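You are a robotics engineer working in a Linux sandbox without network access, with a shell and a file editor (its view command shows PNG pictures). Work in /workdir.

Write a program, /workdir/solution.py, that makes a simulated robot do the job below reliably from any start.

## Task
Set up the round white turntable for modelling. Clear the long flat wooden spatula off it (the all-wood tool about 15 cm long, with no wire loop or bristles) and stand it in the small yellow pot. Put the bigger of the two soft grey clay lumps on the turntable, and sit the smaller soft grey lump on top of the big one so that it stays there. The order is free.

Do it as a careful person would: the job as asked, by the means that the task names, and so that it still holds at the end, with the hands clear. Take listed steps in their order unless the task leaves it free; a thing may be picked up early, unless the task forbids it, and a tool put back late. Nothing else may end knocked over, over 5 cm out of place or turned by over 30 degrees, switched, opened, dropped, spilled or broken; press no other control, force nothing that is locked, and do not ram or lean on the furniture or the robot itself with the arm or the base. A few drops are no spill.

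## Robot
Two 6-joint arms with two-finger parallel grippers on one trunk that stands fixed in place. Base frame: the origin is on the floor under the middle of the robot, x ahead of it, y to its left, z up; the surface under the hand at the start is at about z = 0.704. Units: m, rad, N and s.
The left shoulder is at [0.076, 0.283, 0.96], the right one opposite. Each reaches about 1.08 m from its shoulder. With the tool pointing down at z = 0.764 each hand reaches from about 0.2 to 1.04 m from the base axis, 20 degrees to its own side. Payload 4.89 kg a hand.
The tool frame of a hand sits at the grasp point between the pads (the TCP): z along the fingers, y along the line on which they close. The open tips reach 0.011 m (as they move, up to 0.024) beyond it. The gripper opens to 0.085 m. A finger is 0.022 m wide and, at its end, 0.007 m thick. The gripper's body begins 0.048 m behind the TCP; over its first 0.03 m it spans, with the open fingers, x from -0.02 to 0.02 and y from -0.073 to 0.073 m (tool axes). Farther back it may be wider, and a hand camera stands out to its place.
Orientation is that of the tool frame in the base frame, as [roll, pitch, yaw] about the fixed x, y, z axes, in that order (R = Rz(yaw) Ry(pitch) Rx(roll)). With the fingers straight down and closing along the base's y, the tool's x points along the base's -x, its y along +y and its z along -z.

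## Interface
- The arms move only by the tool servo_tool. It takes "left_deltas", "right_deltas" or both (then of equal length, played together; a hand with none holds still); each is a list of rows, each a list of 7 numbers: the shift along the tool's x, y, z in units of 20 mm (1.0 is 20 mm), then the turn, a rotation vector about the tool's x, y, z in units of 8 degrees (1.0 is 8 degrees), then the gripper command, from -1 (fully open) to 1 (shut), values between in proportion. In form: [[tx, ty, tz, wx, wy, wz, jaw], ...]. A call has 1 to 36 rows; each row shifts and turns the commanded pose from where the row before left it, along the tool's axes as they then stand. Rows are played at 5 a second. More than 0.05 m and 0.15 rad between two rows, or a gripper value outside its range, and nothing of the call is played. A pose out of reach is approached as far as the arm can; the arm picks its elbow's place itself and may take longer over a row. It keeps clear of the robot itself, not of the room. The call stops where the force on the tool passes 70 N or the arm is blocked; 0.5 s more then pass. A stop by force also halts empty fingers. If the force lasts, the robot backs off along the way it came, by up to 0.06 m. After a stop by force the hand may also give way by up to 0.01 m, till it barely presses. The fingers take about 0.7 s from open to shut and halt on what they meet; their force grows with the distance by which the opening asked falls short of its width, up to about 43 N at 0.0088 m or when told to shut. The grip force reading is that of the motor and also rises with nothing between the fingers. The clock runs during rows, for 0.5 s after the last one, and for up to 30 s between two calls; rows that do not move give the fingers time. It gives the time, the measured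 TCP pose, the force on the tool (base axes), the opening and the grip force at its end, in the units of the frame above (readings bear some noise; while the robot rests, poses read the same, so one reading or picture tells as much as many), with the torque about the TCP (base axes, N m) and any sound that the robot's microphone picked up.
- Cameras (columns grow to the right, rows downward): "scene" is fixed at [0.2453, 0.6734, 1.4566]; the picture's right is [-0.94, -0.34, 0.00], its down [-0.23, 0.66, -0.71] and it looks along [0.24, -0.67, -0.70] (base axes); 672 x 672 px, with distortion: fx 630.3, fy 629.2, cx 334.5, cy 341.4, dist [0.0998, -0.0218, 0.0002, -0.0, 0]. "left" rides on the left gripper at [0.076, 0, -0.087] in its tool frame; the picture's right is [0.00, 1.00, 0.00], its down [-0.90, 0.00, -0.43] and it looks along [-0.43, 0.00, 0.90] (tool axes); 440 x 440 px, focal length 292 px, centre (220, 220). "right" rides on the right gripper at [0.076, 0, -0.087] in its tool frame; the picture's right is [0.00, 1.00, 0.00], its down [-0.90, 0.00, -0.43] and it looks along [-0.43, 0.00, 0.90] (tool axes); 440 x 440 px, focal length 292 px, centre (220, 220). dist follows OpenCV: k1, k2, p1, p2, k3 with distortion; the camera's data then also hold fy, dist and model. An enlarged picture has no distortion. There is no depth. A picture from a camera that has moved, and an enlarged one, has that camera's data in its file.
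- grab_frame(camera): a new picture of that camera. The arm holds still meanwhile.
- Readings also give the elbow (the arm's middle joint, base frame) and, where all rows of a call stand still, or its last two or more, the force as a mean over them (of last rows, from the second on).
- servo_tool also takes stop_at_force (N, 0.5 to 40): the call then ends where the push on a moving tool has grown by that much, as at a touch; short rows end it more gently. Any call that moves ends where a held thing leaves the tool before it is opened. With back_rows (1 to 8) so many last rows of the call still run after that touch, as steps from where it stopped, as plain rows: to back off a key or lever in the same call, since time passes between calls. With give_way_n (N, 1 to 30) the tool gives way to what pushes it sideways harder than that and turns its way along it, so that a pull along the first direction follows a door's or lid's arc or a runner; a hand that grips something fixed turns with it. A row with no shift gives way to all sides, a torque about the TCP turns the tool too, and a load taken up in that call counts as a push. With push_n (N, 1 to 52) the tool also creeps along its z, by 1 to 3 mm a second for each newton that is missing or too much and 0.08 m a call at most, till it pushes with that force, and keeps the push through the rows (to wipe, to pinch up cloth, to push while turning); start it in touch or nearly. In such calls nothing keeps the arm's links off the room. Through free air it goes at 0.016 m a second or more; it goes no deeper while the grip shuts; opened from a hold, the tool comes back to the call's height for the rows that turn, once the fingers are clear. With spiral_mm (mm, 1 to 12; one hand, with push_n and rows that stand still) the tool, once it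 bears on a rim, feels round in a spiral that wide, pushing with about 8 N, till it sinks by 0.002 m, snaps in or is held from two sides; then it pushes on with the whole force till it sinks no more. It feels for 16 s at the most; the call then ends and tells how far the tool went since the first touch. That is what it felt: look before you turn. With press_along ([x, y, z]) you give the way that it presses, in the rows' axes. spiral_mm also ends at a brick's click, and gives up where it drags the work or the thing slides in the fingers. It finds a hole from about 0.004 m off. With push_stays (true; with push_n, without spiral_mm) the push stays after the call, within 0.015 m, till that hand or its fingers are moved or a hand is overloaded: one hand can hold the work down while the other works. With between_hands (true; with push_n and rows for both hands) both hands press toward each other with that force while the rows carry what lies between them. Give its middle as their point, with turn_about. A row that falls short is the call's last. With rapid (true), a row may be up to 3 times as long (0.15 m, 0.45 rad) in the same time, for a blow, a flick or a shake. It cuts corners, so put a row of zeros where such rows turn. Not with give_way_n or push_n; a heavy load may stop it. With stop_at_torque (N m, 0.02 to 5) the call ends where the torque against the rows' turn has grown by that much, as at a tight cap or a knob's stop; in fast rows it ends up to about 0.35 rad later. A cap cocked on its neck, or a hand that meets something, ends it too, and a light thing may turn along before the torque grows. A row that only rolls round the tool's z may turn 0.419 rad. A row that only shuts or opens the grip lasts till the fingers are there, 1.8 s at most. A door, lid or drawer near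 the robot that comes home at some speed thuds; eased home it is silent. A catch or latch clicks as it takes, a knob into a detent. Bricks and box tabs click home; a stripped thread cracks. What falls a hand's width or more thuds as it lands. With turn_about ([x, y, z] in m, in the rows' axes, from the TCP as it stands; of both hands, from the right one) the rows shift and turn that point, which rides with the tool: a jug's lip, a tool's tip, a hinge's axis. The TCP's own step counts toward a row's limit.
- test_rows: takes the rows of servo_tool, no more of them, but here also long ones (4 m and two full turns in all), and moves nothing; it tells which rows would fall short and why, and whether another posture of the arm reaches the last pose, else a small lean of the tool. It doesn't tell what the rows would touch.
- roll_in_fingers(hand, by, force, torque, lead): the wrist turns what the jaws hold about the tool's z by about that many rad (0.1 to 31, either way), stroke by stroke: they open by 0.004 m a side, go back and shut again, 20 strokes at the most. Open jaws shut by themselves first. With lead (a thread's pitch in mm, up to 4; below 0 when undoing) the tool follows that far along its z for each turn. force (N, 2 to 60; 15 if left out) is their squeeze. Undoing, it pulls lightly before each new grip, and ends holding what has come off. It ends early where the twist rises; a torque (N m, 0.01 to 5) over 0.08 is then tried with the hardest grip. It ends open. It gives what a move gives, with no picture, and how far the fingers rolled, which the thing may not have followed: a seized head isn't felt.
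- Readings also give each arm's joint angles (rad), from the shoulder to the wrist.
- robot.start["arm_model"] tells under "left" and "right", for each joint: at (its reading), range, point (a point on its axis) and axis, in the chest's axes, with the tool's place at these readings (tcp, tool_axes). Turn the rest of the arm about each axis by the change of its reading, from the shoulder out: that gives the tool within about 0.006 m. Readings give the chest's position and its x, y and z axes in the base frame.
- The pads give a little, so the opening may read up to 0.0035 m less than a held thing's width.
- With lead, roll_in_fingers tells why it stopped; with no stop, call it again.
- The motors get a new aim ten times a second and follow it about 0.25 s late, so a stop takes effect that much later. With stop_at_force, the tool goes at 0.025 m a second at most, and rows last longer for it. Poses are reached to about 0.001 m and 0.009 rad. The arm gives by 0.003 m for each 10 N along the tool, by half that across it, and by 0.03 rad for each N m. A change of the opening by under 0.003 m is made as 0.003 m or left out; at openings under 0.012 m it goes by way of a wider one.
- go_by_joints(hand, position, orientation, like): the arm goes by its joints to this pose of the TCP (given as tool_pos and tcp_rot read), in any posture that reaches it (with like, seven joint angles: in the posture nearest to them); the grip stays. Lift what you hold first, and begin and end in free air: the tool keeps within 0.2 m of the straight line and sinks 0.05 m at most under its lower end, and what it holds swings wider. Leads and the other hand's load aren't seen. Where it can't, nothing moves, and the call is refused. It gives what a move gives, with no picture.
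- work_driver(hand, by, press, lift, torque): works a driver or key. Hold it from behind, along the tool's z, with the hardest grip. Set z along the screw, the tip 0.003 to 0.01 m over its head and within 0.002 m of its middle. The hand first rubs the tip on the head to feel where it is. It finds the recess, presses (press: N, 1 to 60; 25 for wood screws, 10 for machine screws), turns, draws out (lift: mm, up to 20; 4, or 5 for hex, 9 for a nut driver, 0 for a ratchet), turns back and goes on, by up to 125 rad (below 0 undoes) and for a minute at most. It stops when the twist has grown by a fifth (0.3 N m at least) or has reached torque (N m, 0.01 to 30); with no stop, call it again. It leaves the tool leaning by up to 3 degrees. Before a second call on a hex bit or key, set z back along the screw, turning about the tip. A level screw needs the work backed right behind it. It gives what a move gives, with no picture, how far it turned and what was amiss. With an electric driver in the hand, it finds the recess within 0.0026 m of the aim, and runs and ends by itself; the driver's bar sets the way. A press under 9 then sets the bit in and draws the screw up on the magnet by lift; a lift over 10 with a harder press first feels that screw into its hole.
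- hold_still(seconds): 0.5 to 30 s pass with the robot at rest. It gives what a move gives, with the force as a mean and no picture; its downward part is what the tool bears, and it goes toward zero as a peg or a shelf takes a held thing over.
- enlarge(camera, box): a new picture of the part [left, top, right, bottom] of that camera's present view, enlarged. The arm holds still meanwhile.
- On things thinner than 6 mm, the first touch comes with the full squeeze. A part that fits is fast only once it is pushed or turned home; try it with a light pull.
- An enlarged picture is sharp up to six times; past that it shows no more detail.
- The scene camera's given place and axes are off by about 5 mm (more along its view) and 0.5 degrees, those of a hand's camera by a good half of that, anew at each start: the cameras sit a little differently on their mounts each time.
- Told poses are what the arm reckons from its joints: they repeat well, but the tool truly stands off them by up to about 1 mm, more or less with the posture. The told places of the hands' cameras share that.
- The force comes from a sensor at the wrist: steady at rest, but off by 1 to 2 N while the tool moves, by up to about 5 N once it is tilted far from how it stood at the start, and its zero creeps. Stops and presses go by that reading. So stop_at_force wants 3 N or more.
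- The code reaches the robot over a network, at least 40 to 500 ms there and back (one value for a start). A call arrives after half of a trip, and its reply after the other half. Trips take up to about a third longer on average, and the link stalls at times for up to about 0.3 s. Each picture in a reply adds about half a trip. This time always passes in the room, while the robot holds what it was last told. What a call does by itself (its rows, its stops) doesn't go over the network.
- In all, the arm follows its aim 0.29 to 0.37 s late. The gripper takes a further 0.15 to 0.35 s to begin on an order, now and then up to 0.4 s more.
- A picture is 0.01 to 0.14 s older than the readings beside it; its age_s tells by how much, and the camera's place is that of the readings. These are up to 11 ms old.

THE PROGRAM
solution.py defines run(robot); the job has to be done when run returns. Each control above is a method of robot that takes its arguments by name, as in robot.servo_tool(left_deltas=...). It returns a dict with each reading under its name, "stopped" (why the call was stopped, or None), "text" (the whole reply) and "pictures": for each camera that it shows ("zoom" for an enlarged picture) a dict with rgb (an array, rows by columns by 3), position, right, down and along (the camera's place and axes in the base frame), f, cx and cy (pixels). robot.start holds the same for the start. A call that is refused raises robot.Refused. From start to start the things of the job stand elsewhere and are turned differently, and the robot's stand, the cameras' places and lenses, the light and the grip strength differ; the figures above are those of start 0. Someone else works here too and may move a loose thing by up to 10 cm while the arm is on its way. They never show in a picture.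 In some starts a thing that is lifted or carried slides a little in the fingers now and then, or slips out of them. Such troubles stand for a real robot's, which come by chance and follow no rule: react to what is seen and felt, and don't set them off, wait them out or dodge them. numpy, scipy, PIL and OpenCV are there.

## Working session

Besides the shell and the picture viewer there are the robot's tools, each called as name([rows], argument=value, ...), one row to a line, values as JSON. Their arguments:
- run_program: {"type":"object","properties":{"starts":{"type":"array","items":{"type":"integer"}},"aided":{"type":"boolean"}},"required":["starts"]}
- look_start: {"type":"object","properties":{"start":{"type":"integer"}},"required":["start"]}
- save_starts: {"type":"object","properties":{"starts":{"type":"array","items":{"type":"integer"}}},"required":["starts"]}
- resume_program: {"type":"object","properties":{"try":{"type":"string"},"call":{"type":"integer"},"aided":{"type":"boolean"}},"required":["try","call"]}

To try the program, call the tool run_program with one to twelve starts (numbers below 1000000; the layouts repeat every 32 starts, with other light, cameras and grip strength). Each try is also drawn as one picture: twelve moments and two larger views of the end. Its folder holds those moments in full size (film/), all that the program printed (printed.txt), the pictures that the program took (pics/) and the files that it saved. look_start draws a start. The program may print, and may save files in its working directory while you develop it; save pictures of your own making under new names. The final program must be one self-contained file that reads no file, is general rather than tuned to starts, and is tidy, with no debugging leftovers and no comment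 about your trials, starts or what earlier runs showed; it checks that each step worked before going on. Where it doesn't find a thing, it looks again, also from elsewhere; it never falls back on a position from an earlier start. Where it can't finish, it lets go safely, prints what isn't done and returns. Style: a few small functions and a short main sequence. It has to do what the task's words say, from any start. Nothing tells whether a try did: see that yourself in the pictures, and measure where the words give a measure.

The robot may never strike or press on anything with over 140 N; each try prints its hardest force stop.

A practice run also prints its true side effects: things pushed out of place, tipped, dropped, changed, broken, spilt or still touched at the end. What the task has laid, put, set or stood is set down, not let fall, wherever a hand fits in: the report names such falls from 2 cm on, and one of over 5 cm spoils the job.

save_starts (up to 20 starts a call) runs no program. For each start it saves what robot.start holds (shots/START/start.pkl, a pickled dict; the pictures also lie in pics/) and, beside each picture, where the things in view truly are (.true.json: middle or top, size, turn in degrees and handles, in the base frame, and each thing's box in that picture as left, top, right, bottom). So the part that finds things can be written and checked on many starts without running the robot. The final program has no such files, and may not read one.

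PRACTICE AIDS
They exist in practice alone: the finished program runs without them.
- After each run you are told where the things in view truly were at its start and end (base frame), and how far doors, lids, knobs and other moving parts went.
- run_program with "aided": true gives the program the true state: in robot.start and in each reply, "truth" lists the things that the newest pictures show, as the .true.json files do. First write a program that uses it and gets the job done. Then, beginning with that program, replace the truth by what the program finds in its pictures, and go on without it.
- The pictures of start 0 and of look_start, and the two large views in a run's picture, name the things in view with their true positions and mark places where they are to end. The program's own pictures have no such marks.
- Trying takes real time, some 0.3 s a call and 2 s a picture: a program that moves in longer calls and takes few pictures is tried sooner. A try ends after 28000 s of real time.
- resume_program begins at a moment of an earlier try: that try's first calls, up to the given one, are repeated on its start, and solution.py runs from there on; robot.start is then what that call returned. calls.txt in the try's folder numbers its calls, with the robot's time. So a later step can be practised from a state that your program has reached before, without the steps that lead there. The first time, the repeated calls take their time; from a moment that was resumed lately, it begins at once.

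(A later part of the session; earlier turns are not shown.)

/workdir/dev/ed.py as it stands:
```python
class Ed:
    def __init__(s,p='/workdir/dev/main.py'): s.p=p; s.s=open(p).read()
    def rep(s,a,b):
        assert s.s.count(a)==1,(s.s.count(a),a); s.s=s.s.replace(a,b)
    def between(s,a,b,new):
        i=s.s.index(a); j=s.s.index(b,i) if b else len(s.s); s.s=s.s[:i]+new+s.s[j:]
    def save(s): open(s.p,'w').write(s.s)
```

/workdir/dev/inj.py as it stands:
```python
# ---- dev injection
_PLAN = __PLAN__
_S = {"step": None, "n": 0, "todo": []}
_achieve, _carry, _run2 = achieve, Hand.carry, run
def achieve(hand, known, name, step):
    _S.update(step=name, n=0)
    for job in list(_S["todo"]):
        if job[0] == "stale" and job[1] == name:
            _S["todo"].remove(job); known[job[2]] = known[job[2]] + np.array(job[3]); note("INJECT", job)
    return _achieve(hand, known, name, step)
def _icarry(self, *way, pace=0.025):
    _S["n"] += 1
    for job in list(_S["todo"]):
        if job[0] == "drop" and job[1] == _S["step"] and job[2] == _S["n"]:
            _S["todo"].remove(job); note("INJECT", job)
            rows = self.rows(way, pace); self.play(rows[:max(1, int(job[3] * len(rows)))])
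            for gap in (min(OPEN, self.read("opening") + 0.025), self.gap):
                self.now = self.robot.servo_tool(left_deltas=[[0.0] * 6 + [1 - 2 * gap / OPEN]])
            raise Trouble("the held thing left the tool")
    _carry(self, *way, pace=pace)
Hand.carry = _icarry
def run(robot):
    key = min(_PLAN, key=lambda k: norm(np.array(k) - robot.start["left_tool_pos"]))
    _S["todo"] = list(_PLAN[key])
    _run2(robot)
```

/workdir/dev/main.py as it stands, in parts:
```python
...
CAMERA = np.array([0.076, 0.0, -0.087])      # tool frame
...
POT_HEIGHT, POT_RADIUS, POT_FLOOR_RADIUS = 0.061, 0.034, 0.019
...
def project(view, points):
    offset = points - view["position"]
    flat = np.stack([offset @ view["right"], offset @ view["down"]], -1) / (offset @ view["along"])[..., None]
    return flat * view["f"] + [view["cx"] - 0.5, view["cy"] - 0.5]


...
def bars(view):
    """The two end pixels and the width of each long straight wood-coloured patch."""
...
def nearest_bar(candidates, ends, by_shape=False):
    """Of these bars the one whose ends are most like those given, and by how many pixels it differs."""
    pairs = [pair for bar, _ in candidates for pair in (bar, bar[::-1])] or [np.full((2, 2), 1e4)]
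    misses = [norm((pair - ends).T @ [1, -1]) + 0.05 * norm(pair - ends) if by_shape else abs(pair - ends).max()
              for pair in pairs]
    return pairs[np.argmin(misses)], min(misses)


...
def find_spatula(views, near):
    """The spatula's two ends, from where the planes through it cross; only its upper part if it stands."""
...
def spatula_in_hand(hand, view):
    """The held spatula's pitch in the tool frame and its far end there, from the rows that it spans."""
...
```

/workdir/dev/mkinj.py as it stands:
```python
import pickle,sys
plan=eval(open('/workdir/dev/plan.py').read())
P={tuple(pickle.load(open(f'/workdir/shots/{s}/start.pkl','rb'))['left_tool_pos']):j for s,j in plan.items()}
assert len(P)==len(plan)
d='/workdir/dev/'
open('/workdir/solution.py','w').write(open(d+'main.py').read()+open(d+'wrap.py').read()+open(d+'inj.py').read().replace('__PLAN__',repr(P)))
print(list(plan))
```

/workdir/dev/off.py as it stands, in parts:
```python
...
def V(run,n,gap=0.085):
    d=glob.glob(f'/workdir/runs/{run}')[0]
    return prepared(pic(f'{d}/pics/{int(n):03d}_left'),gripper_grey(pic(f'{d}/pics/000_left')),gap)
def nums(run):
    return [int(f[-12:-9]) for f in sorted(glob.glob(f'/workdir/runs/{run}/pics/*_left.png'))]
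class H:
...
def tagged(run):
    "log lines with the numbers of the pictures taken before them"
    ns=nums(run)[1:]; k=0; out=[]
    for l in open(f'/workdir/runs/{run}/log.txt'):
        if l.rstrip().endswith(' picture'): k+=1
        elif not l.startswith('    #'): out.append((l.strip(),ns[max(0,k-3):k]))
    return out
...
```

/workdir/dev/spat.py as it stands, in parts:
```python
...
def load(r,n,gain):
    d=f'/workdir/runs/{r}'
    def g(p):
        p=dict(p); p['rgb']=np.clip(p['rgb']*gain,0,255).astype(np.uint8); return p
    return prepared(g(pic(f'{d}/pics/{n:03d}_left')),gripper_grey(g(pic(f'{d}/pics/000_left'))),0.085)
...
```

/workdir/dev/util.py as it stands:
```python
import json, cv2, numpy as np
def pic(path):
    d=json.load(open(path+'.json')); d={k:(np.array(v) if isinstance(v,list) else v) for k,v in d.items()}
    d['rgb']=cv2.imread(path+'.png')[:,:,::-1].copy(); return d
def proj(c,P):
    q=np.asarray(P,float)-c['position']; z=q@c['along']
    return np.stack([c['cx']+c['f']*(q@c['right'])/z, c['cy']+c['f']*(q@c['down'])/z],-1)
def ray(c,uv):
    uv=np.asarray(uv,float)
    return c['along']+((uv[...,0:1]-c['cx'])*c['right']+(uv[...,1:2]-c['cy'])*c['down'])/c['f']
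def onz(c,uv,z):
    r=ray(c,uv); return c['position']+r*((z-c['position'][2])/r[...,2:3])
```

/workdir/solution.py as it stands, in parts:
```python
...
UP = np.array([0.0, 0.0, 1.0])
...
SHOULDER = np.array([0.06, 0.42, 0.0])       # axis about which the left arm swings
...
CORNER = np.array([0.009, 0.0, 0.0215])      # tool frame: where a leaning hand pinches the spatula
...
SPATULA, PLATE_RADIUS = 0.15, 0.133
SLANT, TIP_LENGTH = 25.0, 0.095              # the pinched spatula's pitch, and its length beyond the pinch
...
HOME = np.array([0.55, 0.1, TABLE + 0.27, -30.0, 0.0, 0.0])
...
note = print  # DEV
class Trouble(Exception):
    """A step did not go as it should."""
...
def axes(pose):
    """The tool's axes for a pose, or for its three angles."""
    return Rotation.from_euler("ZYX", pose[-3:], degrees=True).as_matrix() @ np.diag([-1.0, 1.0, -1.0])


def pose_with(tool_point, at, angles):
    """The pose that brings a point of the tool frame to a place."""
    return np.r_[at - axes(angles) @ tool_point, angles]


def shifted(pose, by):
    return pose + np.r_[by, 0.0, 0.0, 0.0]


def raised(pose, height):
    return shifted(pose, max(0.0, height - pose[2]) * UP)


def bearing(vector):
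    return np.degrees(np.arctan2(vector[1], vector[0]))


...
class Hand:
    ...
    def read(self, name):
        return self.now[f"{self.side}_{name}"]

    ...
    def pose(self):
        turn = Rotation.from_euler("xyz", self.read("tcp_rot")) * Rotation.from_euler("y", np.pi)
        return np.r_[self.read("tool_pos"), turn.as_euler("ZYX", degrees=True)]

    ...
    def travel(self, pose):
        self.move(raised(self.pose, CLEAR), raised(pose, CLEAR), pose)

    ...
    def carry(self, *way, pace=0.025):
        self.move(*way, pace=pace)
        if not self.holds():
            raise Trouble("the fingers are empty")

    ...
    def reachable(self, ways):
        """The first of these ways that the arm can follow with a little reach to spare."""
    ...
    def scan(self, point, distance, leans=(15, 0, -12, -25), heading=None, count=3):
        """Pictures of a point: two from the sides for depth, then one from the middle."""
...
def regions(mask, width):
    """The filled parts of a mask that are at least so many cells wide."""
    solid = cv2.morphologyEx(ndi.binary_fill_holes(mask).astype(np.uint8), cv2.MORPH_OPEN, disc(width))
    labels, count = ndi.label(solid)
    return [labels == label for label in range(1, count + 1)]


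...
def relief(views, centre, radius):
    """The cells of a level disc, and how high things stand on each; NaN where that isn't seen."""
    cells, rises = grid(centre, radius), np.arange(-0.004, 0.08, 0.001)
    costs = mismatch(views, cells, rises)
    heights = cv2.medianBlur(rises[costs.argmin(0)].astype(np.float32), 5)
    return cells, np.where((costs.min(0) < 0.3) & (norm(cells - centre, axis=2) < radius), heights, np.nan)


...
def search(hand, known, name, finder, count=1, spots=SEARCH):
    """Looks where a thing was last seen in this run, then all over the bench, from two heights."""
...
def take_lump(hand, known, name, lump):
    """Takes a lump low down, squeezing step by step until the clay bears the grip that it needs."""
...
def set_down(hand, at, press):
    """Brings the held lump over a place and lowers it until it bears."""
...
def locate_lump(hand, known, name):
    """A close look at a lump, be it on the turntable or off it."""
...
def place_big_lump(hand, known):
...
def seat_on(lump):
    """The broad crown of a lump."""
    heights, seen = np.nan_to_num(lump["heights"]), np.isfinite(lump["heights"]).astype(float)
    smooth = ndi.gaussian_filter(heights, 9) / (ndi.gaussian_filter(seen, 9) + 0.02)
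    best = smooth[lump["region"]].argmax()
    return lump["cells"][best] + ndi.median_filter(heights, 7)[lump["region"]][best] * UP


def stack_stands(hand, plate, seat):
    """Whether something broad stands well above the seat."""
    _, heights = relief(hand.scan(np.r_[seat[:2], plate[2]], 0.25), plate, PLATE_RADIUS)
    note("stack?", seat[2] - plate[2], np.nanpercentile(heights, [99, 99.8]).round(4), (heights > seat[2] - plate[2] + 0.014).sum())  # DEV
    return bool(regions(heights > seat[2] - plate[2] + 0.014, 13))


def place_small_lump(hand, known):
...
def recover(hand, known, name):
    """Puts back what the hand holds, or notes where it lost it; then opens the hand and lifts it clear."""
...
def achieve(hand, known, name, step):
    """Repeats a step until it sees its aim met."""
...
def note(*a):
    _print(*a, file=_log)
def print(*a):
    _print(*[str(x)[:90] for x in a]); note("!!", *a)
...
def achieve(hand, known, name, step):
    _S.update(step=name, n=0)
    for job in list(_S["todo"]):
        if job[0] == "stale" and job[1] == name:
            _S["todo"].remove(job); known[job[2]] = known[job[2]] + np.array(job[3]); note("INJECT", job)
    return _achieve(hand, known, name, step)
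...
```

```bash
cd /workdir/dev && cat > t3.py <<'EOF'
from ed import Ed
e=Ed()
e.rep("heading, lean = 80.0, 10.5","heading, lean = 80.0, 8.7")
e.rep("0.061, 0.034, 0.019","0.061, 0.034, 0.0205")
e.rep('''        self.losses = 0
''','''        self.losses = self.misses = 0
''')
e.between('def take_spatula(','''    note("spatula", spatula''','''def spatula_grips(spatula):
    """Ways to pinch the spatula with the hand leaning along it, the handiest first: hover and grip poses."""
    near, far = sorted(spatula["ends"], key=lambda end: norm((end - SHOULDER)[:2]) - 3 * end[2])
    for side, direction in product((0, 8, -8), (far - near, near - far)):
        along = direction * [1, 1, abs(direction[2]) > 0.008] / norm(direction)
        pinch = spatula["at"] + (SPATULA / 2 - TIP_LENGTH) * along
        outward = np.sign(np.cross(along, pinch - SHOULDER)[2])
        grip = pose_with(CORNER, pinch, (bearing(along), -np.degrees(np.arcsin(along[2])) - SLANT, outward * side))
        yield shifted(grip, -0.07 * axes(grip)[:, 2]), grip


def take_spatula(hand, spatula):
    """Pinches the spatula so that it can be tipped upright; after a miss, in another way."""
    ways = list(spatula_grips(spatula))
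    hover, grip = hand.reachable(ways[hand.misses % len(ways):] + ways)
''')
e.rep('''    hand.gap = 0.028
''','''    hand.gap, hand.misses = 0.028, hand.misses + 1
''')
e.rep('''    hand.taken_at = hand.pose
    hand.carry(shifted(hand.pose, 0.03 * UP), pace=0.01)
''','''    hand.taken_at = hand.pose
    hand.carry(shifted(hand.pose, 0.03 * UP), pace=0.01)
    hand.misses = 0
''')
e.rep('''        for pose in way:
            if self.taken_at is not None:
                self.carry(raised(self.pose, pose[2]), pose)
            else:
                (self.move if views else self.travel)(pose)
''','''        for pose in way:
            (self.move if views else self.travel)(pose)
''')
e.rep('''    plate, before = known["turntable"], known.get("relief") if name == "small lump" else None
''','''    plate, before = known["turntable"], known["base"]["heights"] if "base" in known else None
''')
e.between('def place_big_lump(','def seat_on(','''def place_big_lump(hand, known):
    """Once it is seen on the turntable, the big lump is the base, which the next step keeps an eye on."""
    if "base" in known:
        return True
    search(hand, known, "turntable", find_plate, count=3)
    lump = locate_lump(hand, known, "big lump")
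    if "heights" in lump and norm((lump["at"] - known["turntable"])[:2]) < 0.06:
        known["base"] = lump
        return True
    take_lump(hand, known, "big lump", lump)
    set_down(hand, known["turntable"], 4)
    known["big lump"] = known["turntable"]


''')
e.between('def stack_stands(','def recover(','''def place_small_lump(hand, known):
    """Presses the small lump lightly onto the base, unless something already stands well above it."""
    if "base" not in known:
        return False
    plate, base = known["turntable"], known["base"]
    seat, (_, heights) = seat_on(base), relief(hand.scan(base["at"], 0.25), plate, PLATE_RADIUS)
    note("stack?", seat.round(4), np.nanpercentile(heights, [99, 99.8]).round(4), (heights > seat[2] - plate[2] + 0.014).sum(), np.nanmedian(abs(heights - base["heights"])[base["region"]]))  # DEV
    if regions(heights > seat[2] - plate[2] + 0.014, 13):
        return True
    if np.nanmedian(abs(heights - base["heights"])[base["region"]]) > 0.004:
        del known["base"]
        raise Trouble("the big lump is no longer where it was")
    lump = locate_lump(hand, known, "small lump")
    if lump["at"][2] > plate[2] + 0.018:
        return True
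    take_lump(hand, known, "small lump", lump)
    set_down(hand, seat, 5)
    known["small lump"] = seat


''')
e.between('''    steps = [("spatula", stand_spatula)''',None,'''    steps = {"spatula": stand_spatula, "big lump": place_big_lump, "small lump": place_small_lump}
    for _ in range(2):  # the second round sees that all still holds, and mends what does not
        done = {name: achieve(hand, known, name, step) for name, step in steps.items()}
    with suppress(Trouble, robot.Refused):
        hand.travel(HOME)
    for name in done:
        print(f"The {name} is in its place." if done[name] else f"Not done: the {name} is not in its place.")
''')
e.save()
EOF
python3 t3.py; cat > plan.py <<'EOF'
{5:[('drop','spatula',2,0.45),('drop','small lump',3,0.9)],
 9:[('drop','spatula',2,0.35),('drop','small lump',3,0.55)],
 10:[('drop','spatula',1,0.9),('drop','big lump',3,0.6)],
 18:[('drop','spatula',3,0.3),('drop','small lump',3,0.75)]}
EOF
python3 mkinj.py; python3 -c "import ast;ast.parse(open('/workdir/solution.py').read())"
```

```text
[5, 9, 10, 18]
```

run_program(starts=[5,9,10,18], aided=true)

```text
start 5: the program ran to its end; ended at 680 s after 483 calls; force stops 0; side effects: none; picture: runs/021_start5/film.png
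truly, at the start (base frame, m): wooden modelling spatula middle [0.804, -0.015, 0.783], turned -162.0 degrees; pinch pot top [0.445, -0.29, 0.709], turned -90.0 degrees; big clay lump middle [0.444, -0.053, 0.715]; middle of the turntable top [0.778, 0.047, 0.78], turned -90.0 degrees; small clay lump middle [0.475, -0.171, 0.714]; dry clay scrap middle [0.71, 0.273, 0.773], turned -155.0 degrees; dry clay scrap middle [0.725, 0.255, 0.772], turned -115.0 degrees; dry clay scrap middle [0.739, 0.252, 0.778], turned -14.0 degrees; dry clay scrap middle [0.71, 0.291, 0.777], turned 135.0 degrees; flat wooden stick middle [0.751, 0.279, 0.788], turned 22.0 degrees; dry clay scrap middle [0.718, 0.265, 0.762], turned -148.0 degrees; dry clay scrap middle [0.736, 0.283, 0.774], turned -61.0 degrees; dry clay scrap middle [0.752, 0.253, 0.771], turned -58.0 degrees; dry clay scrap middle [0.738, 0.255, 0.762], turned -90.0 degrees; dry clay scrap middle [0.713, 0.286, 0.762], turned 163.0 degrees; dry clay scrap middle [0.716, 0.299, 0.769], turned 132.0 degrees
truly, at the end (base frame, m): wooden modelling spatula middle [0.61, -0.002, 0.711], turned -90.0 degrees; pinch pot top [0.445, -0.29, 0.709], turned -90.0 degrees; big clay lump middle [0.792, 0.047, 0.793]; middle of the turntable top [0.79, 0.048, 0.78], turned -89.0 degrees; small clay lump middle [0.788, 0.043, 0.824]; dry clay scrap middle [0.725, 0.255, 0.772], turned -115.0 degrees; dry clay scrap middle [0.71, 0.273, 0.773], turned -155.0 degrees; dry clay scrap middle [0.739, 0.252, 0.778], turned -14.0 degrees; turntable plate middle [0.79, 0.048, 0.772], turned to 1.0 degrees (shut 0.0, open 360.0); dry clay scrap middle [0.71, 0.291, 0.777], turned 135.0 degrees; dry clay scrap middle [0.738, 0.255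, 0.762], turned -90.0 degrees; dry clay scrap middle [0.752, 0.253, 0.771], turned -58.0 degrees; flat wooden stick middle [0.751, 0.279, 0.788], turned 22.0 degrees; dry clay scrap middle [0.736, 0.283, 0.774], turned -61.0 degrees; dry clay scrap middle [0.733, 0.301, 0.777], turned 108.0 degrees; crimson paint cap middle [0.64, -0.543, 0.894], turned -90.0 degrees
truly, parts that move: fixative spray button slides from 0 (shut) to 3 (open) mm: -0 at the start, -0 to -0 on the way, -0 at the end; turntable plate turns from 0 (shut) to 360 (open) degrees: -0 at the start, -1 to 1.5 on the way, 1 at the end; mist bottle button slides from 0 (shut) to 6 (open) mm: -0 at the start, -0 to -0 on the way, -0 at the end
spatula: the fingers missed the spatula
spatula: the held thing left the tool
spatula: something is in the way
spatula: the spatula has shifted too far in the fingers
spatula: something is in the way
spatula: the spatula has shifted too far in the fingers
spatula: something is in the way
spatula: the spatula has shifted too far in the fingers
small lump: the held thing left the tool
spatula: the spatula is no longer where it was
spatula: something is in the way
spatula: the spatula has shifted too far in the fingers
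spatula: something is in the way
spatula: the spatula has shifted too far in the fingers
spatula: the spatula is no longer where it was
spatula: the spatula is no longer where it was
spatula: something is in the way
Not done: the spatula is not in its place.
The big lump is in its place.
The small lump is in its place.

start 9: the program ran to its end; ended at 301 s after 229 calls; force stops 0; side effects: none; picture: runs/021_start9/film.png
truly, at the start (base frame, m): wooden modelling spatula middle [0.825, 0.152, 0.783], turned -57.0 degrees; pinch pot top [0.445, -0.19, 0.709], turned -90.0 degrees; big clay lump middle [0.444, 0.047, 0.715]; middle of the turntable top [0.778, 0.147, 0.78], turned -90.0 degrees; small clay lump middle [0.475, -0.071, 0.714]; dark purple paint cap middle [0.735, -0.28, 0.845], turned -90.0 degrees; neon pink paint cap middle [0.791, -0.246, 0.858], turned -90.0 degrees; frosted can cap middle [0.794, -0.346, 0.901], turned -90.0 degrees; glue cap middle [0.748, -0.218, 0.825], turned -90.0 degrees; neon yellow paint cap middle [0.672, -0.367, 0.854], turned -90.0 degrees; blue paint tube middle [0.64, -0.306, 0.813], turned -98.0 degrees; dry clay scrap middle [0.71, 0.391, 0.777], turned 135.0 degrees; dark purple paint bottle middle [0.735, -0.28, 0.794], turned -90.0 degrees; flat wooden stick middle [0.751, 0.379, 0.788], turned 22.0 degrees; dry clay scrap middle [0.71, 0.373, 0.773], turned -155.0 degrees; lime pencil middle [0.715, -0.16, 0.803], turned 0.0 degrees
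truly, at the end (base frame, m): wooden modelling spatula middle [0.439, -0.223, 0.783], turned 67.0 degrees; pinch pot top [0.446, -0.195, 0.709], turned -92.0 degrees; big clay lump middle [0.78, 0.148, 0.794]; middle of the turntable top [0.778, 0.147, 0.78], turned -92.0 degrees; small clay lump middle [0.795, 0.138, 0.827]; turntable plate middle [0.778, 0.147, 0.772], turned to -2.0 degrees (shut 0.0, open 360.0); turntable middle [0.778, 0.147, 0.743], turned -90.0 degrees; lime pencil middle [0.715, -0.16, 0.803], turned 0.0 degrees; wire loop tool middle [0.781, -0.028, 0.724], turned 173.0 degrees; dry clay scrap middle [0.725, 0.355, 0.772], turned -115.0 degrees; crimson paint cap middle [0.64, -0.443, 0.894], turned -90.0 degrees; dry clay scrap middle [0.739, 0.352, 0.778], turned -14.0 degrees; dry clay scrap middle [0.71, 0.373, 0.773], turned -155.0 degrees; dry clay scrap middle [0.718, 0.365, 0.762], turned -148.0 degrees; dry clay scrap middle [0.738, 0.355, 0.762], turned -90.0 degrees; dry clay scrap middle [0.752, 0.353, 0.771], turned -58.0 degrees
truly, parts that move: turntable plate turns from 0 (shut) to 360 (open) degrees: -0 at the start, -2 to -0 on the way, -2 at the end
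spatula: the held thing left the tool
small lump: the held thing left the tool
The spatula is in its place.
The big lump is in its place.
The small lump is in its place.

start 10: the program ran to its end; ended at 351 s after 301 calls; force stops 0; side effects: none; picture: runs/021_start10/film.png
truly, at the start (base frame, m): wooden modelling spatula middle [0.843, 0.067, 0.783], turned 139.0 degrees; pinch pot top [0.495, -0.19, 0.709], turned -90.0 degrees; big clay lump middle [0.494, 0.047, 0.715]; middle of the turntable top [0.828, 0.147, 0.78], turned -90.0 degrees; small clay lump middle [0.525, -0.071, 0.714]; dark purple paint cap middle [0.785, -0.28, 0.845], turned -90.0 degrees; neon yellow paint cap middle [0.722, -0.367, 0.854], turned -90.0 degrees; blue paint tube middle [0.69, -0.306, 0.813], turned -98.0 degrees; frosted can cap middle [0.844, -0.346, 0.901], turned -90.0 degrees; varnish spray button middle [0.844, -0.346, 0.902], slid to -0.0 (shut 0.0, open 0.003); neon pink paint cap middle [0.841, -0.246, 0.858], turned -90.0 degrees; dry clay scrap middle [0.76, 0.373, 0.773], turned -155.0 degrees; glue cap middle [0.798, -0.218, 0.825], turned -90.0 degrees; dry clay scrap middle [0.76, 0.391, 0.777], turned 135.0 degrees; dry clay scrap middle [0.775, 0.355, 0.772], turned -115.0 degrees; dry clay scrap middle [0.789, 0.352, 0.778], turned -14.0 degrees
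truly, at the end (base frame, m): wooden modelling spatula middle [0.488, -0.221, 0.782], turned -119.0 degrees; pinch pot top [0.495, -0.192, 0.709], turned -92.0 degrees; big clay lump middle [0.823, 0.136, 0.792]; middle of the turntable top [0.828, 0.147, 0.78], turned -82.0 degrees; small clay lump middle [0.816, 0.14, 0.824]; turntable plate middle [0.828, 0.147, 0.772], turned to 7.7 degrees (shut 0.0, open 360.0); turntable middle [0.828, 0.147, 0.743], turned -90.0 degrees; lime pencil middle [0.765, -0.16, 0.803], turned 0.0 degrees; yellow pinch pot middle [0.495, -0.192, 0.734], turned -92.0 degrees; dry clay scrap middle [0.775, 0.355, 0.772], turned -115.0 degrees; dry clay scrap middle [0.76, 0.373, 0.773], turned -155.0 degrees; dry clay scrap middle [0.789, 0.352, 0.778], turned -14.0 degrees; wire loop tool middle [0.831, -0.028, 0.724], turned 173.0 degrees; dry clay scrap middle [0.768, 0.365, 0.762], turned -148.0 degrees; crimson paint cap middle [0.69, -0.443, 0.894], turned -90.0 degrees; dry clay scrap middle [0.788, 0.355, 0.762], turned -90.0 degrees
truly, parts that move: varnish spray button slides from 0 (shut) to 3 (open) mm: -0 at the start, -0 to -0 on the way, -0 at the end; turntable plate turns from 0 (shut) to 360 (open) degrees: -0 at the start, -0 to 7.7 on the way, 7.7 at the end
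spatula: the fingers missed the spatula
spatula: the held thing left the tool
big lump: the held thing left the tool
The spatula is in its place.
The big lump is in its place.
The small lump is in its place.

start 18: the program ran to its end; ended at 1755 s after 1794 calls; force stops 0; side effects: none; picture: runs/021_start18/film.png
truly, at the start (base frame, m): wooden modelling spatula middle [0.895, 0.108, 0.783], turned -92.0 degrees; pinch pot top [0.495, -0.29, 0.709], turned -90.0 degrees; big clay lump middle [0.494, -0.053, 0.715]; middle of the turntable top [0.828, 0.047, 0.78], turned -90.0 degrees; small clay lump middle [0.525, -0.171, 0.714]; yellow pinch pot middle [0.495, -0.29, 0.734], turned -90.0 degrees; blue paint tube middle [0.69, -0.406, 0.813], turned -98.0 degrees; white tissue ball middle [0.695, -0.342, 0.77], turned -90.0 degrees; neon yellow paint cap middle [0.722, -0.467, 0.854], turned -90.0 degrees; dark purple paint cap middle [0.785, -0.38, 0.845], turned -90.0 degrees; crimson paint cap middle [0.69, -0.543, 0.894], turned -90.0 degrees; blue tube's cap middle [0.69, -0.406, 0.752], turned -98.0 degrees; lime pencil middle [0.765, -0.26, 0.803], turned 0.0 degrees; black pastel box middle [0.748, -0.313, 0.77], turned -78.0 degrees; glue cap middle [0.798, -0.318, 0.825], turned -90.0 degrees; neon yellow paint bottle middle [0.722, -0.467, 0.8], turned -90.0 degrees
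truly, at the end (base frame, m): wooden modelling spatula middle [0.418, -0.325, 0.707], turned 76.0 degrees; pinch pot top [0.495, -0.29, 0.709], turned -90.0 degrees; big clay lump middle [0.83, 0.045, 0.794]; middle of the turntable top [0.828, 0.047, 0.78], turned -92.0 degrees; small clay lump middle [0.825, 0.045, 0.828]; dry clay scrap middle [0.76, 0.274, 0.773], turned -155.0 degrees; dry clay scrap middle [0.775, 0.255, 0.772], turned -115.0 degrees; dry clay scrap middle [0.789, 0.252, 0.778], turned -14.0 degrees; dry clay scrap middle [0.76, 0.291, 0.777], turned 135.0 degrees; turntable plate middle [0.828, 0.047, 0.772], turned to -2.0 degrees (shut 0.0, open 360.0); dry clay scrap middle [0.788, 0.255, 0.762], turned -90.0 degrees; dry clay scrap middle [0.802, 0.253, 0.771], turned -58.0 degrees; dry clay scrap middle [0.766, 0.299, 0.769], turned 132.0 degrees; flat wooden stick middle [0.801, 0.279, 0.788], turned 22.0 degrees; dry clay scrap middle [0.786, 0.283, 0.774], turned -61.0 degrees; dry clay scrap middle [0.782, 0.302, 0.777], turned 108.0 degrees
truly, parts that move: turntable plate turns from 0 (shut) to 360 (open) degrees: -0 at the start, -2 to -0 on the way, -2 at the end; mist bottle button slides from 0 (shut) to 6 (open) mm: -0 at the start, -0 to -0 on the way, -0 at the end
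spatula: the held thing left the tool
spatula: the spatula was not found
spatula: the spatula was not found
spatula: the spatula was not found
spatula: the spatula was not found
spatula: the spatula was not found
spatula: the spatula was not found
spatula: the spatula was not found
big lump: stopped in row 2 (left hand): the held thing left the tool; the commanded pose i
small lump: the held thing left the tool
spatula: the spatula was not found
spatula: the spatula was not found
spatula: the spatula was not found
spatula: the spatula was not found
spatula: the spatula was not found
spatula: the spatula was not found
spatula: the spatula was not found
spatula: the spatula was not found
Not done: the spatula is not in its place.
The big lump is in its place.
The small lump is in its place.
```

```bash
cd /workdir; for s in 5 10; do sed -n '/^search spatula/,/^!!/p' runs/021_start$s/log.txt | sed '/^!!/q' | grep -v picture | sed 's/  */ /g' | cut -c1-150; dev/lg 021_start$s | head -1; done; dev/lg 021_start10 150| sed -n '11,18p'; echo; dev/lg 021_start5 150 | sed -n '/INJECT/,$p' | head -24; dev/lg 021_start18 150 | sed -n '/INJECT/,$p' | head -8
```

```text
search spatula [0.79 0.039 0.78 ] 0.43 [ 0.8027 -0.0173 0.7801]
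spatula [[0.8721, 0.0059, 0.7792], [0.7333, -0.0405, 0.781]] [ 7.830e-01 -2.400e-02 8.030e-01 1.847e+01 -2.500e+01 -0.000e+00]
 #31 t36.8 [0.7557, -0.034, 0.8668] o0.0452 g0.1 F[1.1, 0.5, 0.9] 
 #33 t40.3 [0.7827, -0.023, 0.8169] o0.0284 g0.1 F[0.2, 0.5, 1.0] 
 #33 TRUE wooden modelling spatula [0.798, 0.039, 0.783] yaw=-162.0 tilt=0
 #34 t42.2 [0.7827, -0.0234, 0.8058] o0.0284 g0.0 F[0.2, 0.1, 1.3] stopped in row 7 (left hand): the force on the tool changed by as much as w
 #35 t43.1 [0.7827, -0.0233, 0.8058] o0.0284 g0.0 F[0.2, 0.3, 0.8] 
 #36 t44.5 [0.7827, -0.0233, 0.8069] o0.0 g27.2 F[0.4, 0.1, 0.2] 
!! spatula: the fingers missed the spatula
 #1 T spatula [0.804, -0.015, 0.783] yaw=-162.0 tilt=0
search spatula [0.827 0.145 0.786] 0.43 [0.8366 0.0684 0.7855]
spatula [[0.7826, 0.1148, 0.7831], [0.8907, 0.0219, 0.7878]] [ 0.821 0.082 0.809 -40.678 -25. 0. ]
 #31 t35.7 [0.7967, 0.1016, 0.8717] o0.0452 g0.1 F[-0.4, -0.6, 0.7] 
 #33 t39.1 [0.8203, 0.0828, 0.8225] o0.0285 g0.0 F[-0.6, -0.4, 0.6] 
 #33 TRUE wooden modelling spatula [0.86, 0.128, 0.783] yaw=141.0 tilt=0
 #34 t41.5 [0.8214, 0.0826, 0.8056] o0.0285 g0.3 F[-0.8, -0.6, 1.4] stopped in row 9 (left hand): the force on the tool changed by as much as w
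 #35 t42.4 [0.8215, 0.0826, 0.8056] o0.0285 g0.1 F[-0.9, -0.8, 0.7] 
 #36 t43.9 [0.8215, 0.0826, 0.8061] o0.0 g17.3 F[-1.1, -0.7, 0.1] 
!! spatula: the fingers missed the spatula
 #1 T spatula [0.843, 0.067, 0.783] yaw=139.0 tilt=0
 #33 T spatula [0.86, 0.128, 0.783] yaw=141.0 tilt=0
!! spatula: the fingers missed the spatula
search spatula [0.837 0.068 0.785] 0.43 [0.8549 0.1289 0.7909]
spatula [[0.7974, 0.1743, 0.7935], [0.9124, 0.0836, 0.7884]] [ 0.837 0.139 0.814 -38.22 -25. 8. ]
INJECT ('drop', 'spatula', 1, 0.9)
 #56 T spatula [0.86, 0.127, 0.806] yaw=143.0 tilt=0
 #57 T spatula [0.86, 0.128, 0.783] yaw=146.0 tilt=0
!! spatula: the held thing left the tool

INJECT ('drop', 'spatula', 2, 0.45)
 #58 T spatula [0.666, -0.036, 0.861] yaw=-143.0 tilt=13
 #59 T spatula [0.612, 0.001, 0.721] yaw=-95.0 tilt=89
 #60 T spatula [0.607, 0.001, 0.711] yaw=-90.0 tilt=90
!! spatula: the held thing left the tool
search spatula [ 0.653 -0.046 0.744] 0.43 [ 6.065e-01 -7.000e-04 7.113e-01]
spatula [[0.6061, 0.0702, 0.7123], [0.6068, -0.0716, 0.7103]] [ 6.0600e-01 2.0000e-02 7.3500e-01 -8.9722e+01 -2.5000e+01 0.0000e+00]
!! spatula: something is in the way
search spatula [ 0.606 -0.001 0.711] 0.43 [ 0.6064 -0.0015 0.7122]
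spatula [[0.6061, 0.0712, 0.7131], [0.6066, -0.0743, 0.7114]] [ 6.0600e-01 -2.2000e-02 7.3600e-01 9.0176e+01 -2.5000e+01 -0.0000e+00]
 #93 T spatula [0.607, 0.001, 0.741] yaw=-90.0 tilt=90
 #94 T spatula [0.387, -0.21, 0.86] yaw=-100.0 tilt=90
pot [ 0.4451 -0.2898 0.704 ]
in hand [162 235] [5.6901e+01 2.4000e-02] [ 0.1 22.4 6.4 -14.2] 0.38
!! spatula: the spatula has shifted too far in the fingers
 #96 T spatula [0.607, 0.001, 0.741] yaw=-90.0 tilt=90
 #97 T spatula [0.607, 0.001, 0.711] yaw=-90.0 tilt=90
search spatula [ 0.606 -0.002 0.712] 0.43 [ 0.6069 -0.0016 0.7108]
spatula [[0.6065, 0.0714, 0.7128], [0.6072, -0.0746, 0.7089]] [ 6.0700e-01 1.9000e-02 7.3400e-01 -8.9742e+01 -2.5000e+01 0.0000e+00]
!! spatula: something is in the way
search spatula [ 0.607 -0.002 0.711] 0.43 [ 6.067e-01 -6.000e-04 7.118e-01]
spatula [[0.6063, 0.0749, 0.7131], [0.6071, -0.0761, 0.7105]] [ 6.0700e-01 -2.1000e-02 7.3500e-01 9.0325e+01 -2.5000e+01 -0.0000e+00]
 #129 T spatula [0.606, 0.002, 0.741] yaw=-90.0 tilt=90
 #130 T spatula [0.382, -0.221, 0.861] yaw=-100.0 tilt=91
INJECT ('drop', 'spatula', 3, 0.3)
 #41 T spatula [0.43, -0.238, 0.865] yaw=78.0 tilt=62
 #42 T spatula [0.418, -0.325, 0.707] yaw=76.0 tilt=0
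!! spatula: the held thing left the tool
search spatula [ 0.432 -0.226 0.744] 0.43 None
search spatula [ 0.432 -0.226 0.744] 0.34 None
search spatula [ 0.45 -0.08 0.744] 0.43 None
search spatula [0.75 0.08 0.744] 0.43 None
```

```bash
cd /workdir/dev && python3 - <<'EOF'
import re
s=open('off.py').read()
s=s.replace('''    ns=nums(run)[1:]; k=0; out=[]''','''    ns=nums(run)[1:]; k=0; out=[]
    n_log=sum(l.rstrip().endswith(' picture') for l in open(f'/workdir/runs/{run}/log.txt'))
    if n_log!=len(ns): print('picture count differs',run,n_log,len(ns))''')
s=s.replace("int(f[-12:-9]) for f in sorted(glob.glob(f'/workdir/runs/{run}/pics/*_left.png'))]","int(f.split('/')[-1][:-9]) for f in glob.glob(f'/workdir/runs/{run}/pics/*_left.png')]").replace("    return [int(f.split","    return sorted([int(f.split").replace("_left.png')]\nclass","_left.png')])\nclass")
open('off.py','w').write(s)
EOF
cat > t2.py <<'EOF'
from off import *
ims=[]
r='021_start18'
T=tagged(r); ns=[n for l,n in T if l.startswith('search spatula') and 'None' in l][0]
for n in ns[1:]:
    v=V(r,n); im=v['rgb'][:,:,::-1].copy()
    for b,w in bars(v): cv2.line(im,tuple(b[0].astype(int)),tuple(b[1].astype(int)),(255,0,0),1)
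    ims.append(im)
r='021_start5'
T=tagged(r); ns=[n for l,n in T if l.startswith('in hand')][0]
ims.append(V(r,ns[-1])['rgb'][:,:,::-1]); print(ns)
cv2.imwrite('v.png',np.hstack(ims))
EOF
python3 t2.py
```

```text
[101, 105, 114]
```

View /workdir/dev/v.png

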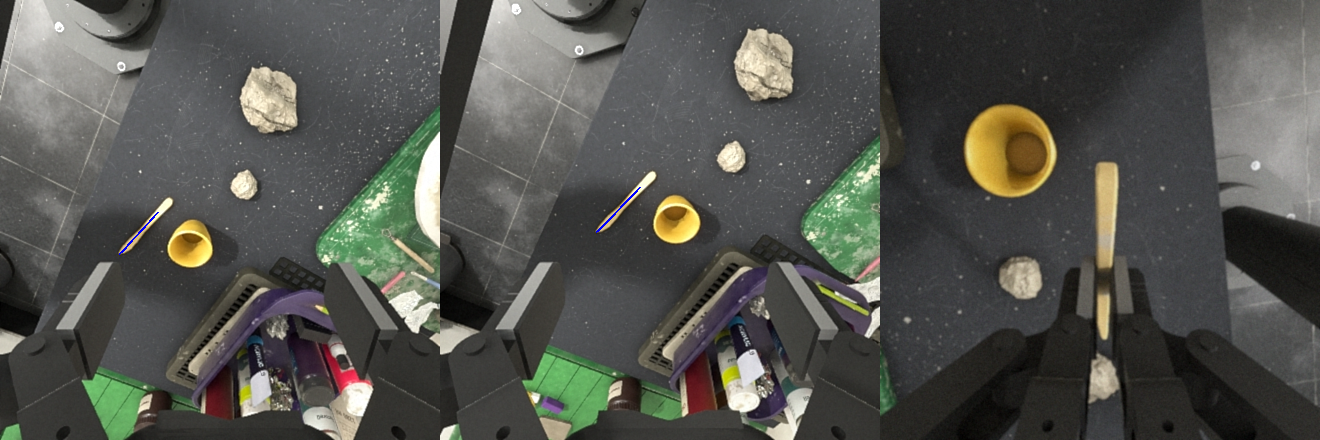

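```bash
cd /workdir/dev && cat > t3.py <<'EOF'
from ed import Ed
e=Ed()
e.between('def bars(view):','def nearest_bar(','''def bars(view):
    """The two end pixels and the width of each long straight wood-coloured patch."""
    light, warmth = view["light"], view["warmth"]
    plain = (view["free"] > 0) & (light > 60) & ~ndi.binary_dilation(warmth > 0.9, iterations=6)
    glow = warmth + 0.7 * np.log(light / np.percentile(light[view["free"] > 0], 95))  # bright wood looks paler
    masks = [warmth > least for least in np.arange(0.15, 0.55, 0.025)]
    masks += [glow > least for least in np.arange(-0.2, 0.55, 0.03)]
    found = []
    for mask in masks:
        labels, _ = ndi.label(ndi.binary_opening(plain & mask))
        for label in np.flatnonzero(np.bincount(labels.ravel())[1:] > 200) + 1:
            patch = labels == label
            pixels = np.argwhere(patch)[:, ::-1]
            middle = pixels.mean(0)
            along, across = np.linalg.eigh(np.cov(pixels.T))[1].T[::-1]
            spread, span = (pixels - middle) @ along, np.ptp((pixels - middle) @ across)
            width = len(pixels) / np.ptp(spread)
            if 4.5 < np.ptp(spread) / width < 30 and span < 1.6 * width and np.percentile(warmth[patch], 70) > 0.17:
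                found.append((middle + np.outer([spread.min(), spread.max()], along), width))
    return found


''')
e.rep('''    rows = np.flatnonzero((labels == np.bincount(labels.ravel(), labels.ravel() > 0).argmax()).any(1))[[0, -1]]
''','''    pinched = np.isin(labels, labels[pinch_row - 70:pinch_row + 45, 14:27]) & (labels > 0)  # a smudge may part it
    pinched[pinch_row] = True
    rows = np.flatnonzero(pinched.any(1))[[0, -1]]
''')
e.rep('''        self.losses = self.misses = 0
''','''        self.losses = 0
''')
e.rep('''    hand.gap, hand.misses = 0.028, hand.misses + 1
''','''    hand.gap = 0.028
    known["tries"].append(spatula["at"])
''')
e.rep('''    hand.misses = 0
''','')
e.between('def take_spatula(','''    note("spatula", spatula''','''def clash(pose, known):
    """How deep the gripper's body would be in the turntable or the pot."""
    body, depths = pose[:3] + BODY @ axes(pose).T, [0.0]
    for top, radius in ((known["turntable"], PLATE_RADIUS), (known["pot"] + POT_HEIGHT * UP, POT_RADIUS)):
        depths.extend(np.minimum(radius - norm((body - top)[:, :2], axis=1), top[2] - body[:, 2]) + 0.01)
    return max(depths)


def take_spatula(hand, known, spatula):
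    """Pinches the spatula so that it can be tipped upright; in another way if that has failed here before."""
    ways = sorted(spatula_grips(spatula), key=lambda way: clash(way[1], known))
    tries = sum(norm(at - spatula["at"]) < 0.02 for at in known.setdefault("tries", []))
    hover, grip = hand.reachable(ways[tries % len(ways):] + ways)
''')
e.rep("take_spatula(hand, spatula)\n        pot","take_spatula(hand, known, spatula)\n        pot")
e.rep('''SEARCH = [''','''BODY = np.array([(0.0, y, z) for y in (-0.06, -0.03, 0.03, 0.06) for z in (-0.035, -0.06)] + [CAMERA])
SEARCH = [''')
e.save()
EOF
python3 t3.py; python3 spat.py | cut -c1-135
cat > t2.py <<'EOF'
from off import *
from multiprocessing import Pool
M.note=lambda *a:0
def f(a):
    r,l,ns=a
    s=find_spatula([V(r,n) for n in ns],np.array([0.6,0,0.75]))
    return s and (s['at'].round(3).tolist(),round(norm(s['ends'][0]-s['ends'][1]),3),s['stands'])
for r,k in (('021_start18',15),('016_start2',7),('021_start5',3),('020_start0',4)):
    J=[(r,l,n) for l,n in tagged(r) if l.startswith(('search spatula','stands'))][:k]
    print(r,[x and f'{x[0]}{x[1]}{"S"*x[2]}'.replace('0.','.') for x in Pool(4).map(f,J)])
J=[(r,l,n) for r in [x.split('/')[-2] for x in sorted(glob.glob('/workdir/runs/0[12][5601]*/log.txt')) if int(x.split('/')[-2][:3])>14] for l,n in tagged(r) if l.startswith('stands') and 'True' in l]
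print([x and x[2] for x in Pool(4).map(f,J)])
M.note=lambda *a:print(a[1],a[2],end='; ')
for r in sorted(x.split('/')[-2] for x in glob.glob('/workdir/runs/02[01]*/log.txt')):
    for l,n in tagged(r):
        if l.startswith('in hand'):
            v=V(r,n[-1],0); print(l[8:17],end='->')
            try: spatula_in_hand(H(v),v)
            except Trouble: print('TROUBLE',end=' ')
EOF
python3 t2.py
```

```text
picture count differs 014_start1 0 1
picture count differs 014_start11 0 1
picture count differs 014_start14 0 1
picture count differs 014_start18 0 1
picture count differs 014_start19 0 1
picture count differs 014_start21 0 1
picture count differs 014_start3 0 1
picture count differs 014_start4 0 1
picture count differs 014_start8 0 1
picture count differs 014_start9 0 1
015_start14:  | -3.0  1.5 -2.8 L 145  0.8 | -2.6  1.9 -2.6 L 145  1.1 | -2.7  1.9 -3.1 L 146  1.1 | -3.1  1.4 -2.8 L 144  1.0 1.5s
015_start21:  | -0.6 -3.3 -1.4 L 147  0.6 | -0.5 -3.3 -1.5 L 147  0.6 | -0.5 -3.3 -1.3 L 148  0.6  NONE               1.5s
015_start3:  |  0.5 -2.0  1.5 L 144  0.7 |  1.0 -1.9  1.3 L 145  0.7 |  0.9 -1.9  1.4 L 145  0.6 |  1.1 -1.9  1.2 L 145  0.6 1.5s
015_start8:  | -0.8  3.9 -1.7 L 145  1.5 | -0.9  3.9 -1.9 L 145  1.5 | -0.5  4.0 -2.2 L 145  1.0 | -1.2  3.7 -2.6 L 145  2.2 1.6s
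016_start12:  |  2.8  3.8  2.3 L 144  1.3 |  2.8  3.8  2.3 L 144  1.3 |  3.2  3.9  2.8 L 145  1.2 |  3.1  3.0  1.5 L 143  0.8 1.7s
020_start13:  |  5.4  5.3  2.9 L 147  0.5 |  5.1  5.3  2.7 L 147  0.4 |  5.1  5.3  2.7 L 147  0.4 |  5.1  5.3  2.7 L 147  0.4 1.6s
020_start15:  | -2.1  1.3  2.9 L 147  0.5 | -1.7  0.5 -0.1 L 148  0.0 | -1.5  0.2 -0.5 L 147 -0.2  NONE               1.4s
016_start16:  | -0.0  3.0  5.9 L 144  0.4 | -0.1  3.1  5.9 L 144  0.4 | -0.2  3.3  8.0 L 144  0.5  NONE               1.6s
020_start2:  | -2.4  6.9  6.0 L 143  0.2 | -2.4  6.8  6.0 L 143  0.2 | -1.7  6.9  6.0 L 143  0.0  NONE               1.4s
020_start20:  |  4.0 -0.2 -2.2 L 145  0.6 |  3.6 -0.3 -2.4 L 146  0.7  NONE                NONE               1.4s
016_start6:  |  3.5 -0.3  0.4 L 147  0.4 |  3.5 -0.2  0.6 L 147  0.4 |  3.6 -0.2  1.0 L 147  0.4  NONE               1.4s
016_start7:  |  3.5  4.3  3.6 L 146  1.1 |  3.7  4.8  2.5 L 146  1.3 |  3.6  4.8  2.4 L 146  1.5 |  2.9  6.0 -0.6 L 148  2.7 1.4s
020_start0:  | -1.7 -0.2 -3.2 L 148  1.1 | -1.9 -0.3 -3.6 L 148  1.2  NONE                NONE               1.3s
021_start5:  | -0.9  1.2 -2.7 L 146  0.4 | -0.7  1.4 -2.7 L 146  0.5 | -0.7  1.4 -2.8 L 146  0.5 | -1.0  1.4 -2.8 L 147  0.3 1.5s
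021_start10:  |  7.3  6.0 -1.3 L 143  0.3 |  7.6  5.9 -0.4 L 143  0.3  NONE                NONE               1.3s
021_start18:  |  1.7  1.2 -1.7 L 144  1.6 |  1.8  1.0 -1.7 L 144  1.7 |  3.7  0.5 -0.7 L 141  1.3  NONE               1.3s
021_start9:   NONE                NONE                NONE                NONE               0.7s
021_start18 ['[.896, .106, .781].144', '[.42, -.321, .703].142', None, None, None, None, None, '[.419, -.321, .707].145', None, None, None, None, None, '[.42, -.321, .703].145', None]
016_start2 ['[.709, .187, .79].143', None, '[.71, .187, .79].144', '[.714, .187, .787].148', None, None, None]
021_start5 ['[.805, -.016, .78].146', '[.798, .038, .783].145', '[.609, .001, .711].147']
020_start0 ['[.673, .163, .779].148', '[.293, -.215, .709].149', '[.294, -.218, .707].149', None]
[True, True, True, True, True, True, True, True, True, True, True, True, True, True, True, True, True, True, True, True, True, True, True, True, True, True, True, True, True, True, True, True, True, True, True, True]
[142 326]->[142 326] [25.456  0.093]; [144 329]->[144 329] [24.508  0.095]; [151 329]->[151 329] [24.966  0.097]; [157 310]->[157 310] [32.077  0.093]; [150 328]->[150 328] [25.254  0.096]; [150 326]->[150 326] [25.954  0.096]; [144 324]->[144 324] [26.294  0.093]; [134 324]->[134 324] [25.673  0.091]; [162 235]->[162 338] [22.602  0.102]; [162 235]->[162 338] [22.597  0.102]; [163 236]->[163 340] [21.991  0.103]; [168 239]->[168 338] [23.019  0.105]; [167 239]->[168 339] [22.683  0.105]; [131 331]->[131 331] [22.957  0.091]; 
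```

```bash
cd /workdir/dev && ../dev/lg 021_start9 | grep "search spat" | head -3; cat > t2.py <<'EOF'
from off import *
from spat import load
rows=[]
for r,k,g,at in (('021_start9',0,1,[0.825,0.152,0.783]),('021_start18',2,1,[0.418,-0.325,0.707]),('021_start10',0,1.1,[0.843,0.067,0.783])):
    ns=[n for l,n in tagged(r) if l.startswith('search spatula')][k if r!='021_start18' else 1]
    ims=[]
    for n in ns:
        v=load(r,n,g); x,y=project(v,np.array(at)).astype(int)
        im=cv2.resize(v['rgb'][:,:,::-1],None,fx=2,fy=2)
        B=[(b,w) for b,w in bars(v) if norm(b.mean(0)-[x,y])<50]
        for b,w in B:
            for p in b: cv2.circle(im,tuple((p*2).astype(int)),2,(255,0,0),-1)
        print(r,n,len(B),sorted({int(norm(b[0]-b[1])) for b,w in B})[-3:],round(float(np.median([w for b,w in B] or [0])),1))
        ims.append(np.pad(im,((140,140),(140,140),(0,0)))[2*y:2*y+280,2*x+50:2*x+230])
    rows.append(np.hstack(ims))
cv2.imwrite('v.png',np.hstack(rows))
EOF
python3 t2.py
```

```text
search spatula [0.791 0.149 0.782] 0.43 None
search spatula [0.791 0.149 0.782] 0.34 [0.8275 0.1522 0.7831]
search spatula [0.712 0.1 0.744] 0.43 [0.7204 0.0993 0.7862]
021_start9 29 4 [42, 71, 76] 7.7
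021_start9 31 14 [88, 89, 91] 7.2
021_start9 33 13 [98, 99, 100] 7.6
021_start18 59 33 [80, 81, 82] 7.6
021_start18 62 31 [72, 74, 75] 7.5
021_start18 64 33 [81, 82, 83] 7.8
021_start10 29 6 [62, 85, 86] 7.0
021_start10 31 6 [58, 59, 61] 6.0
021_start10 33 12 [65, 69, 91] 5.9
```

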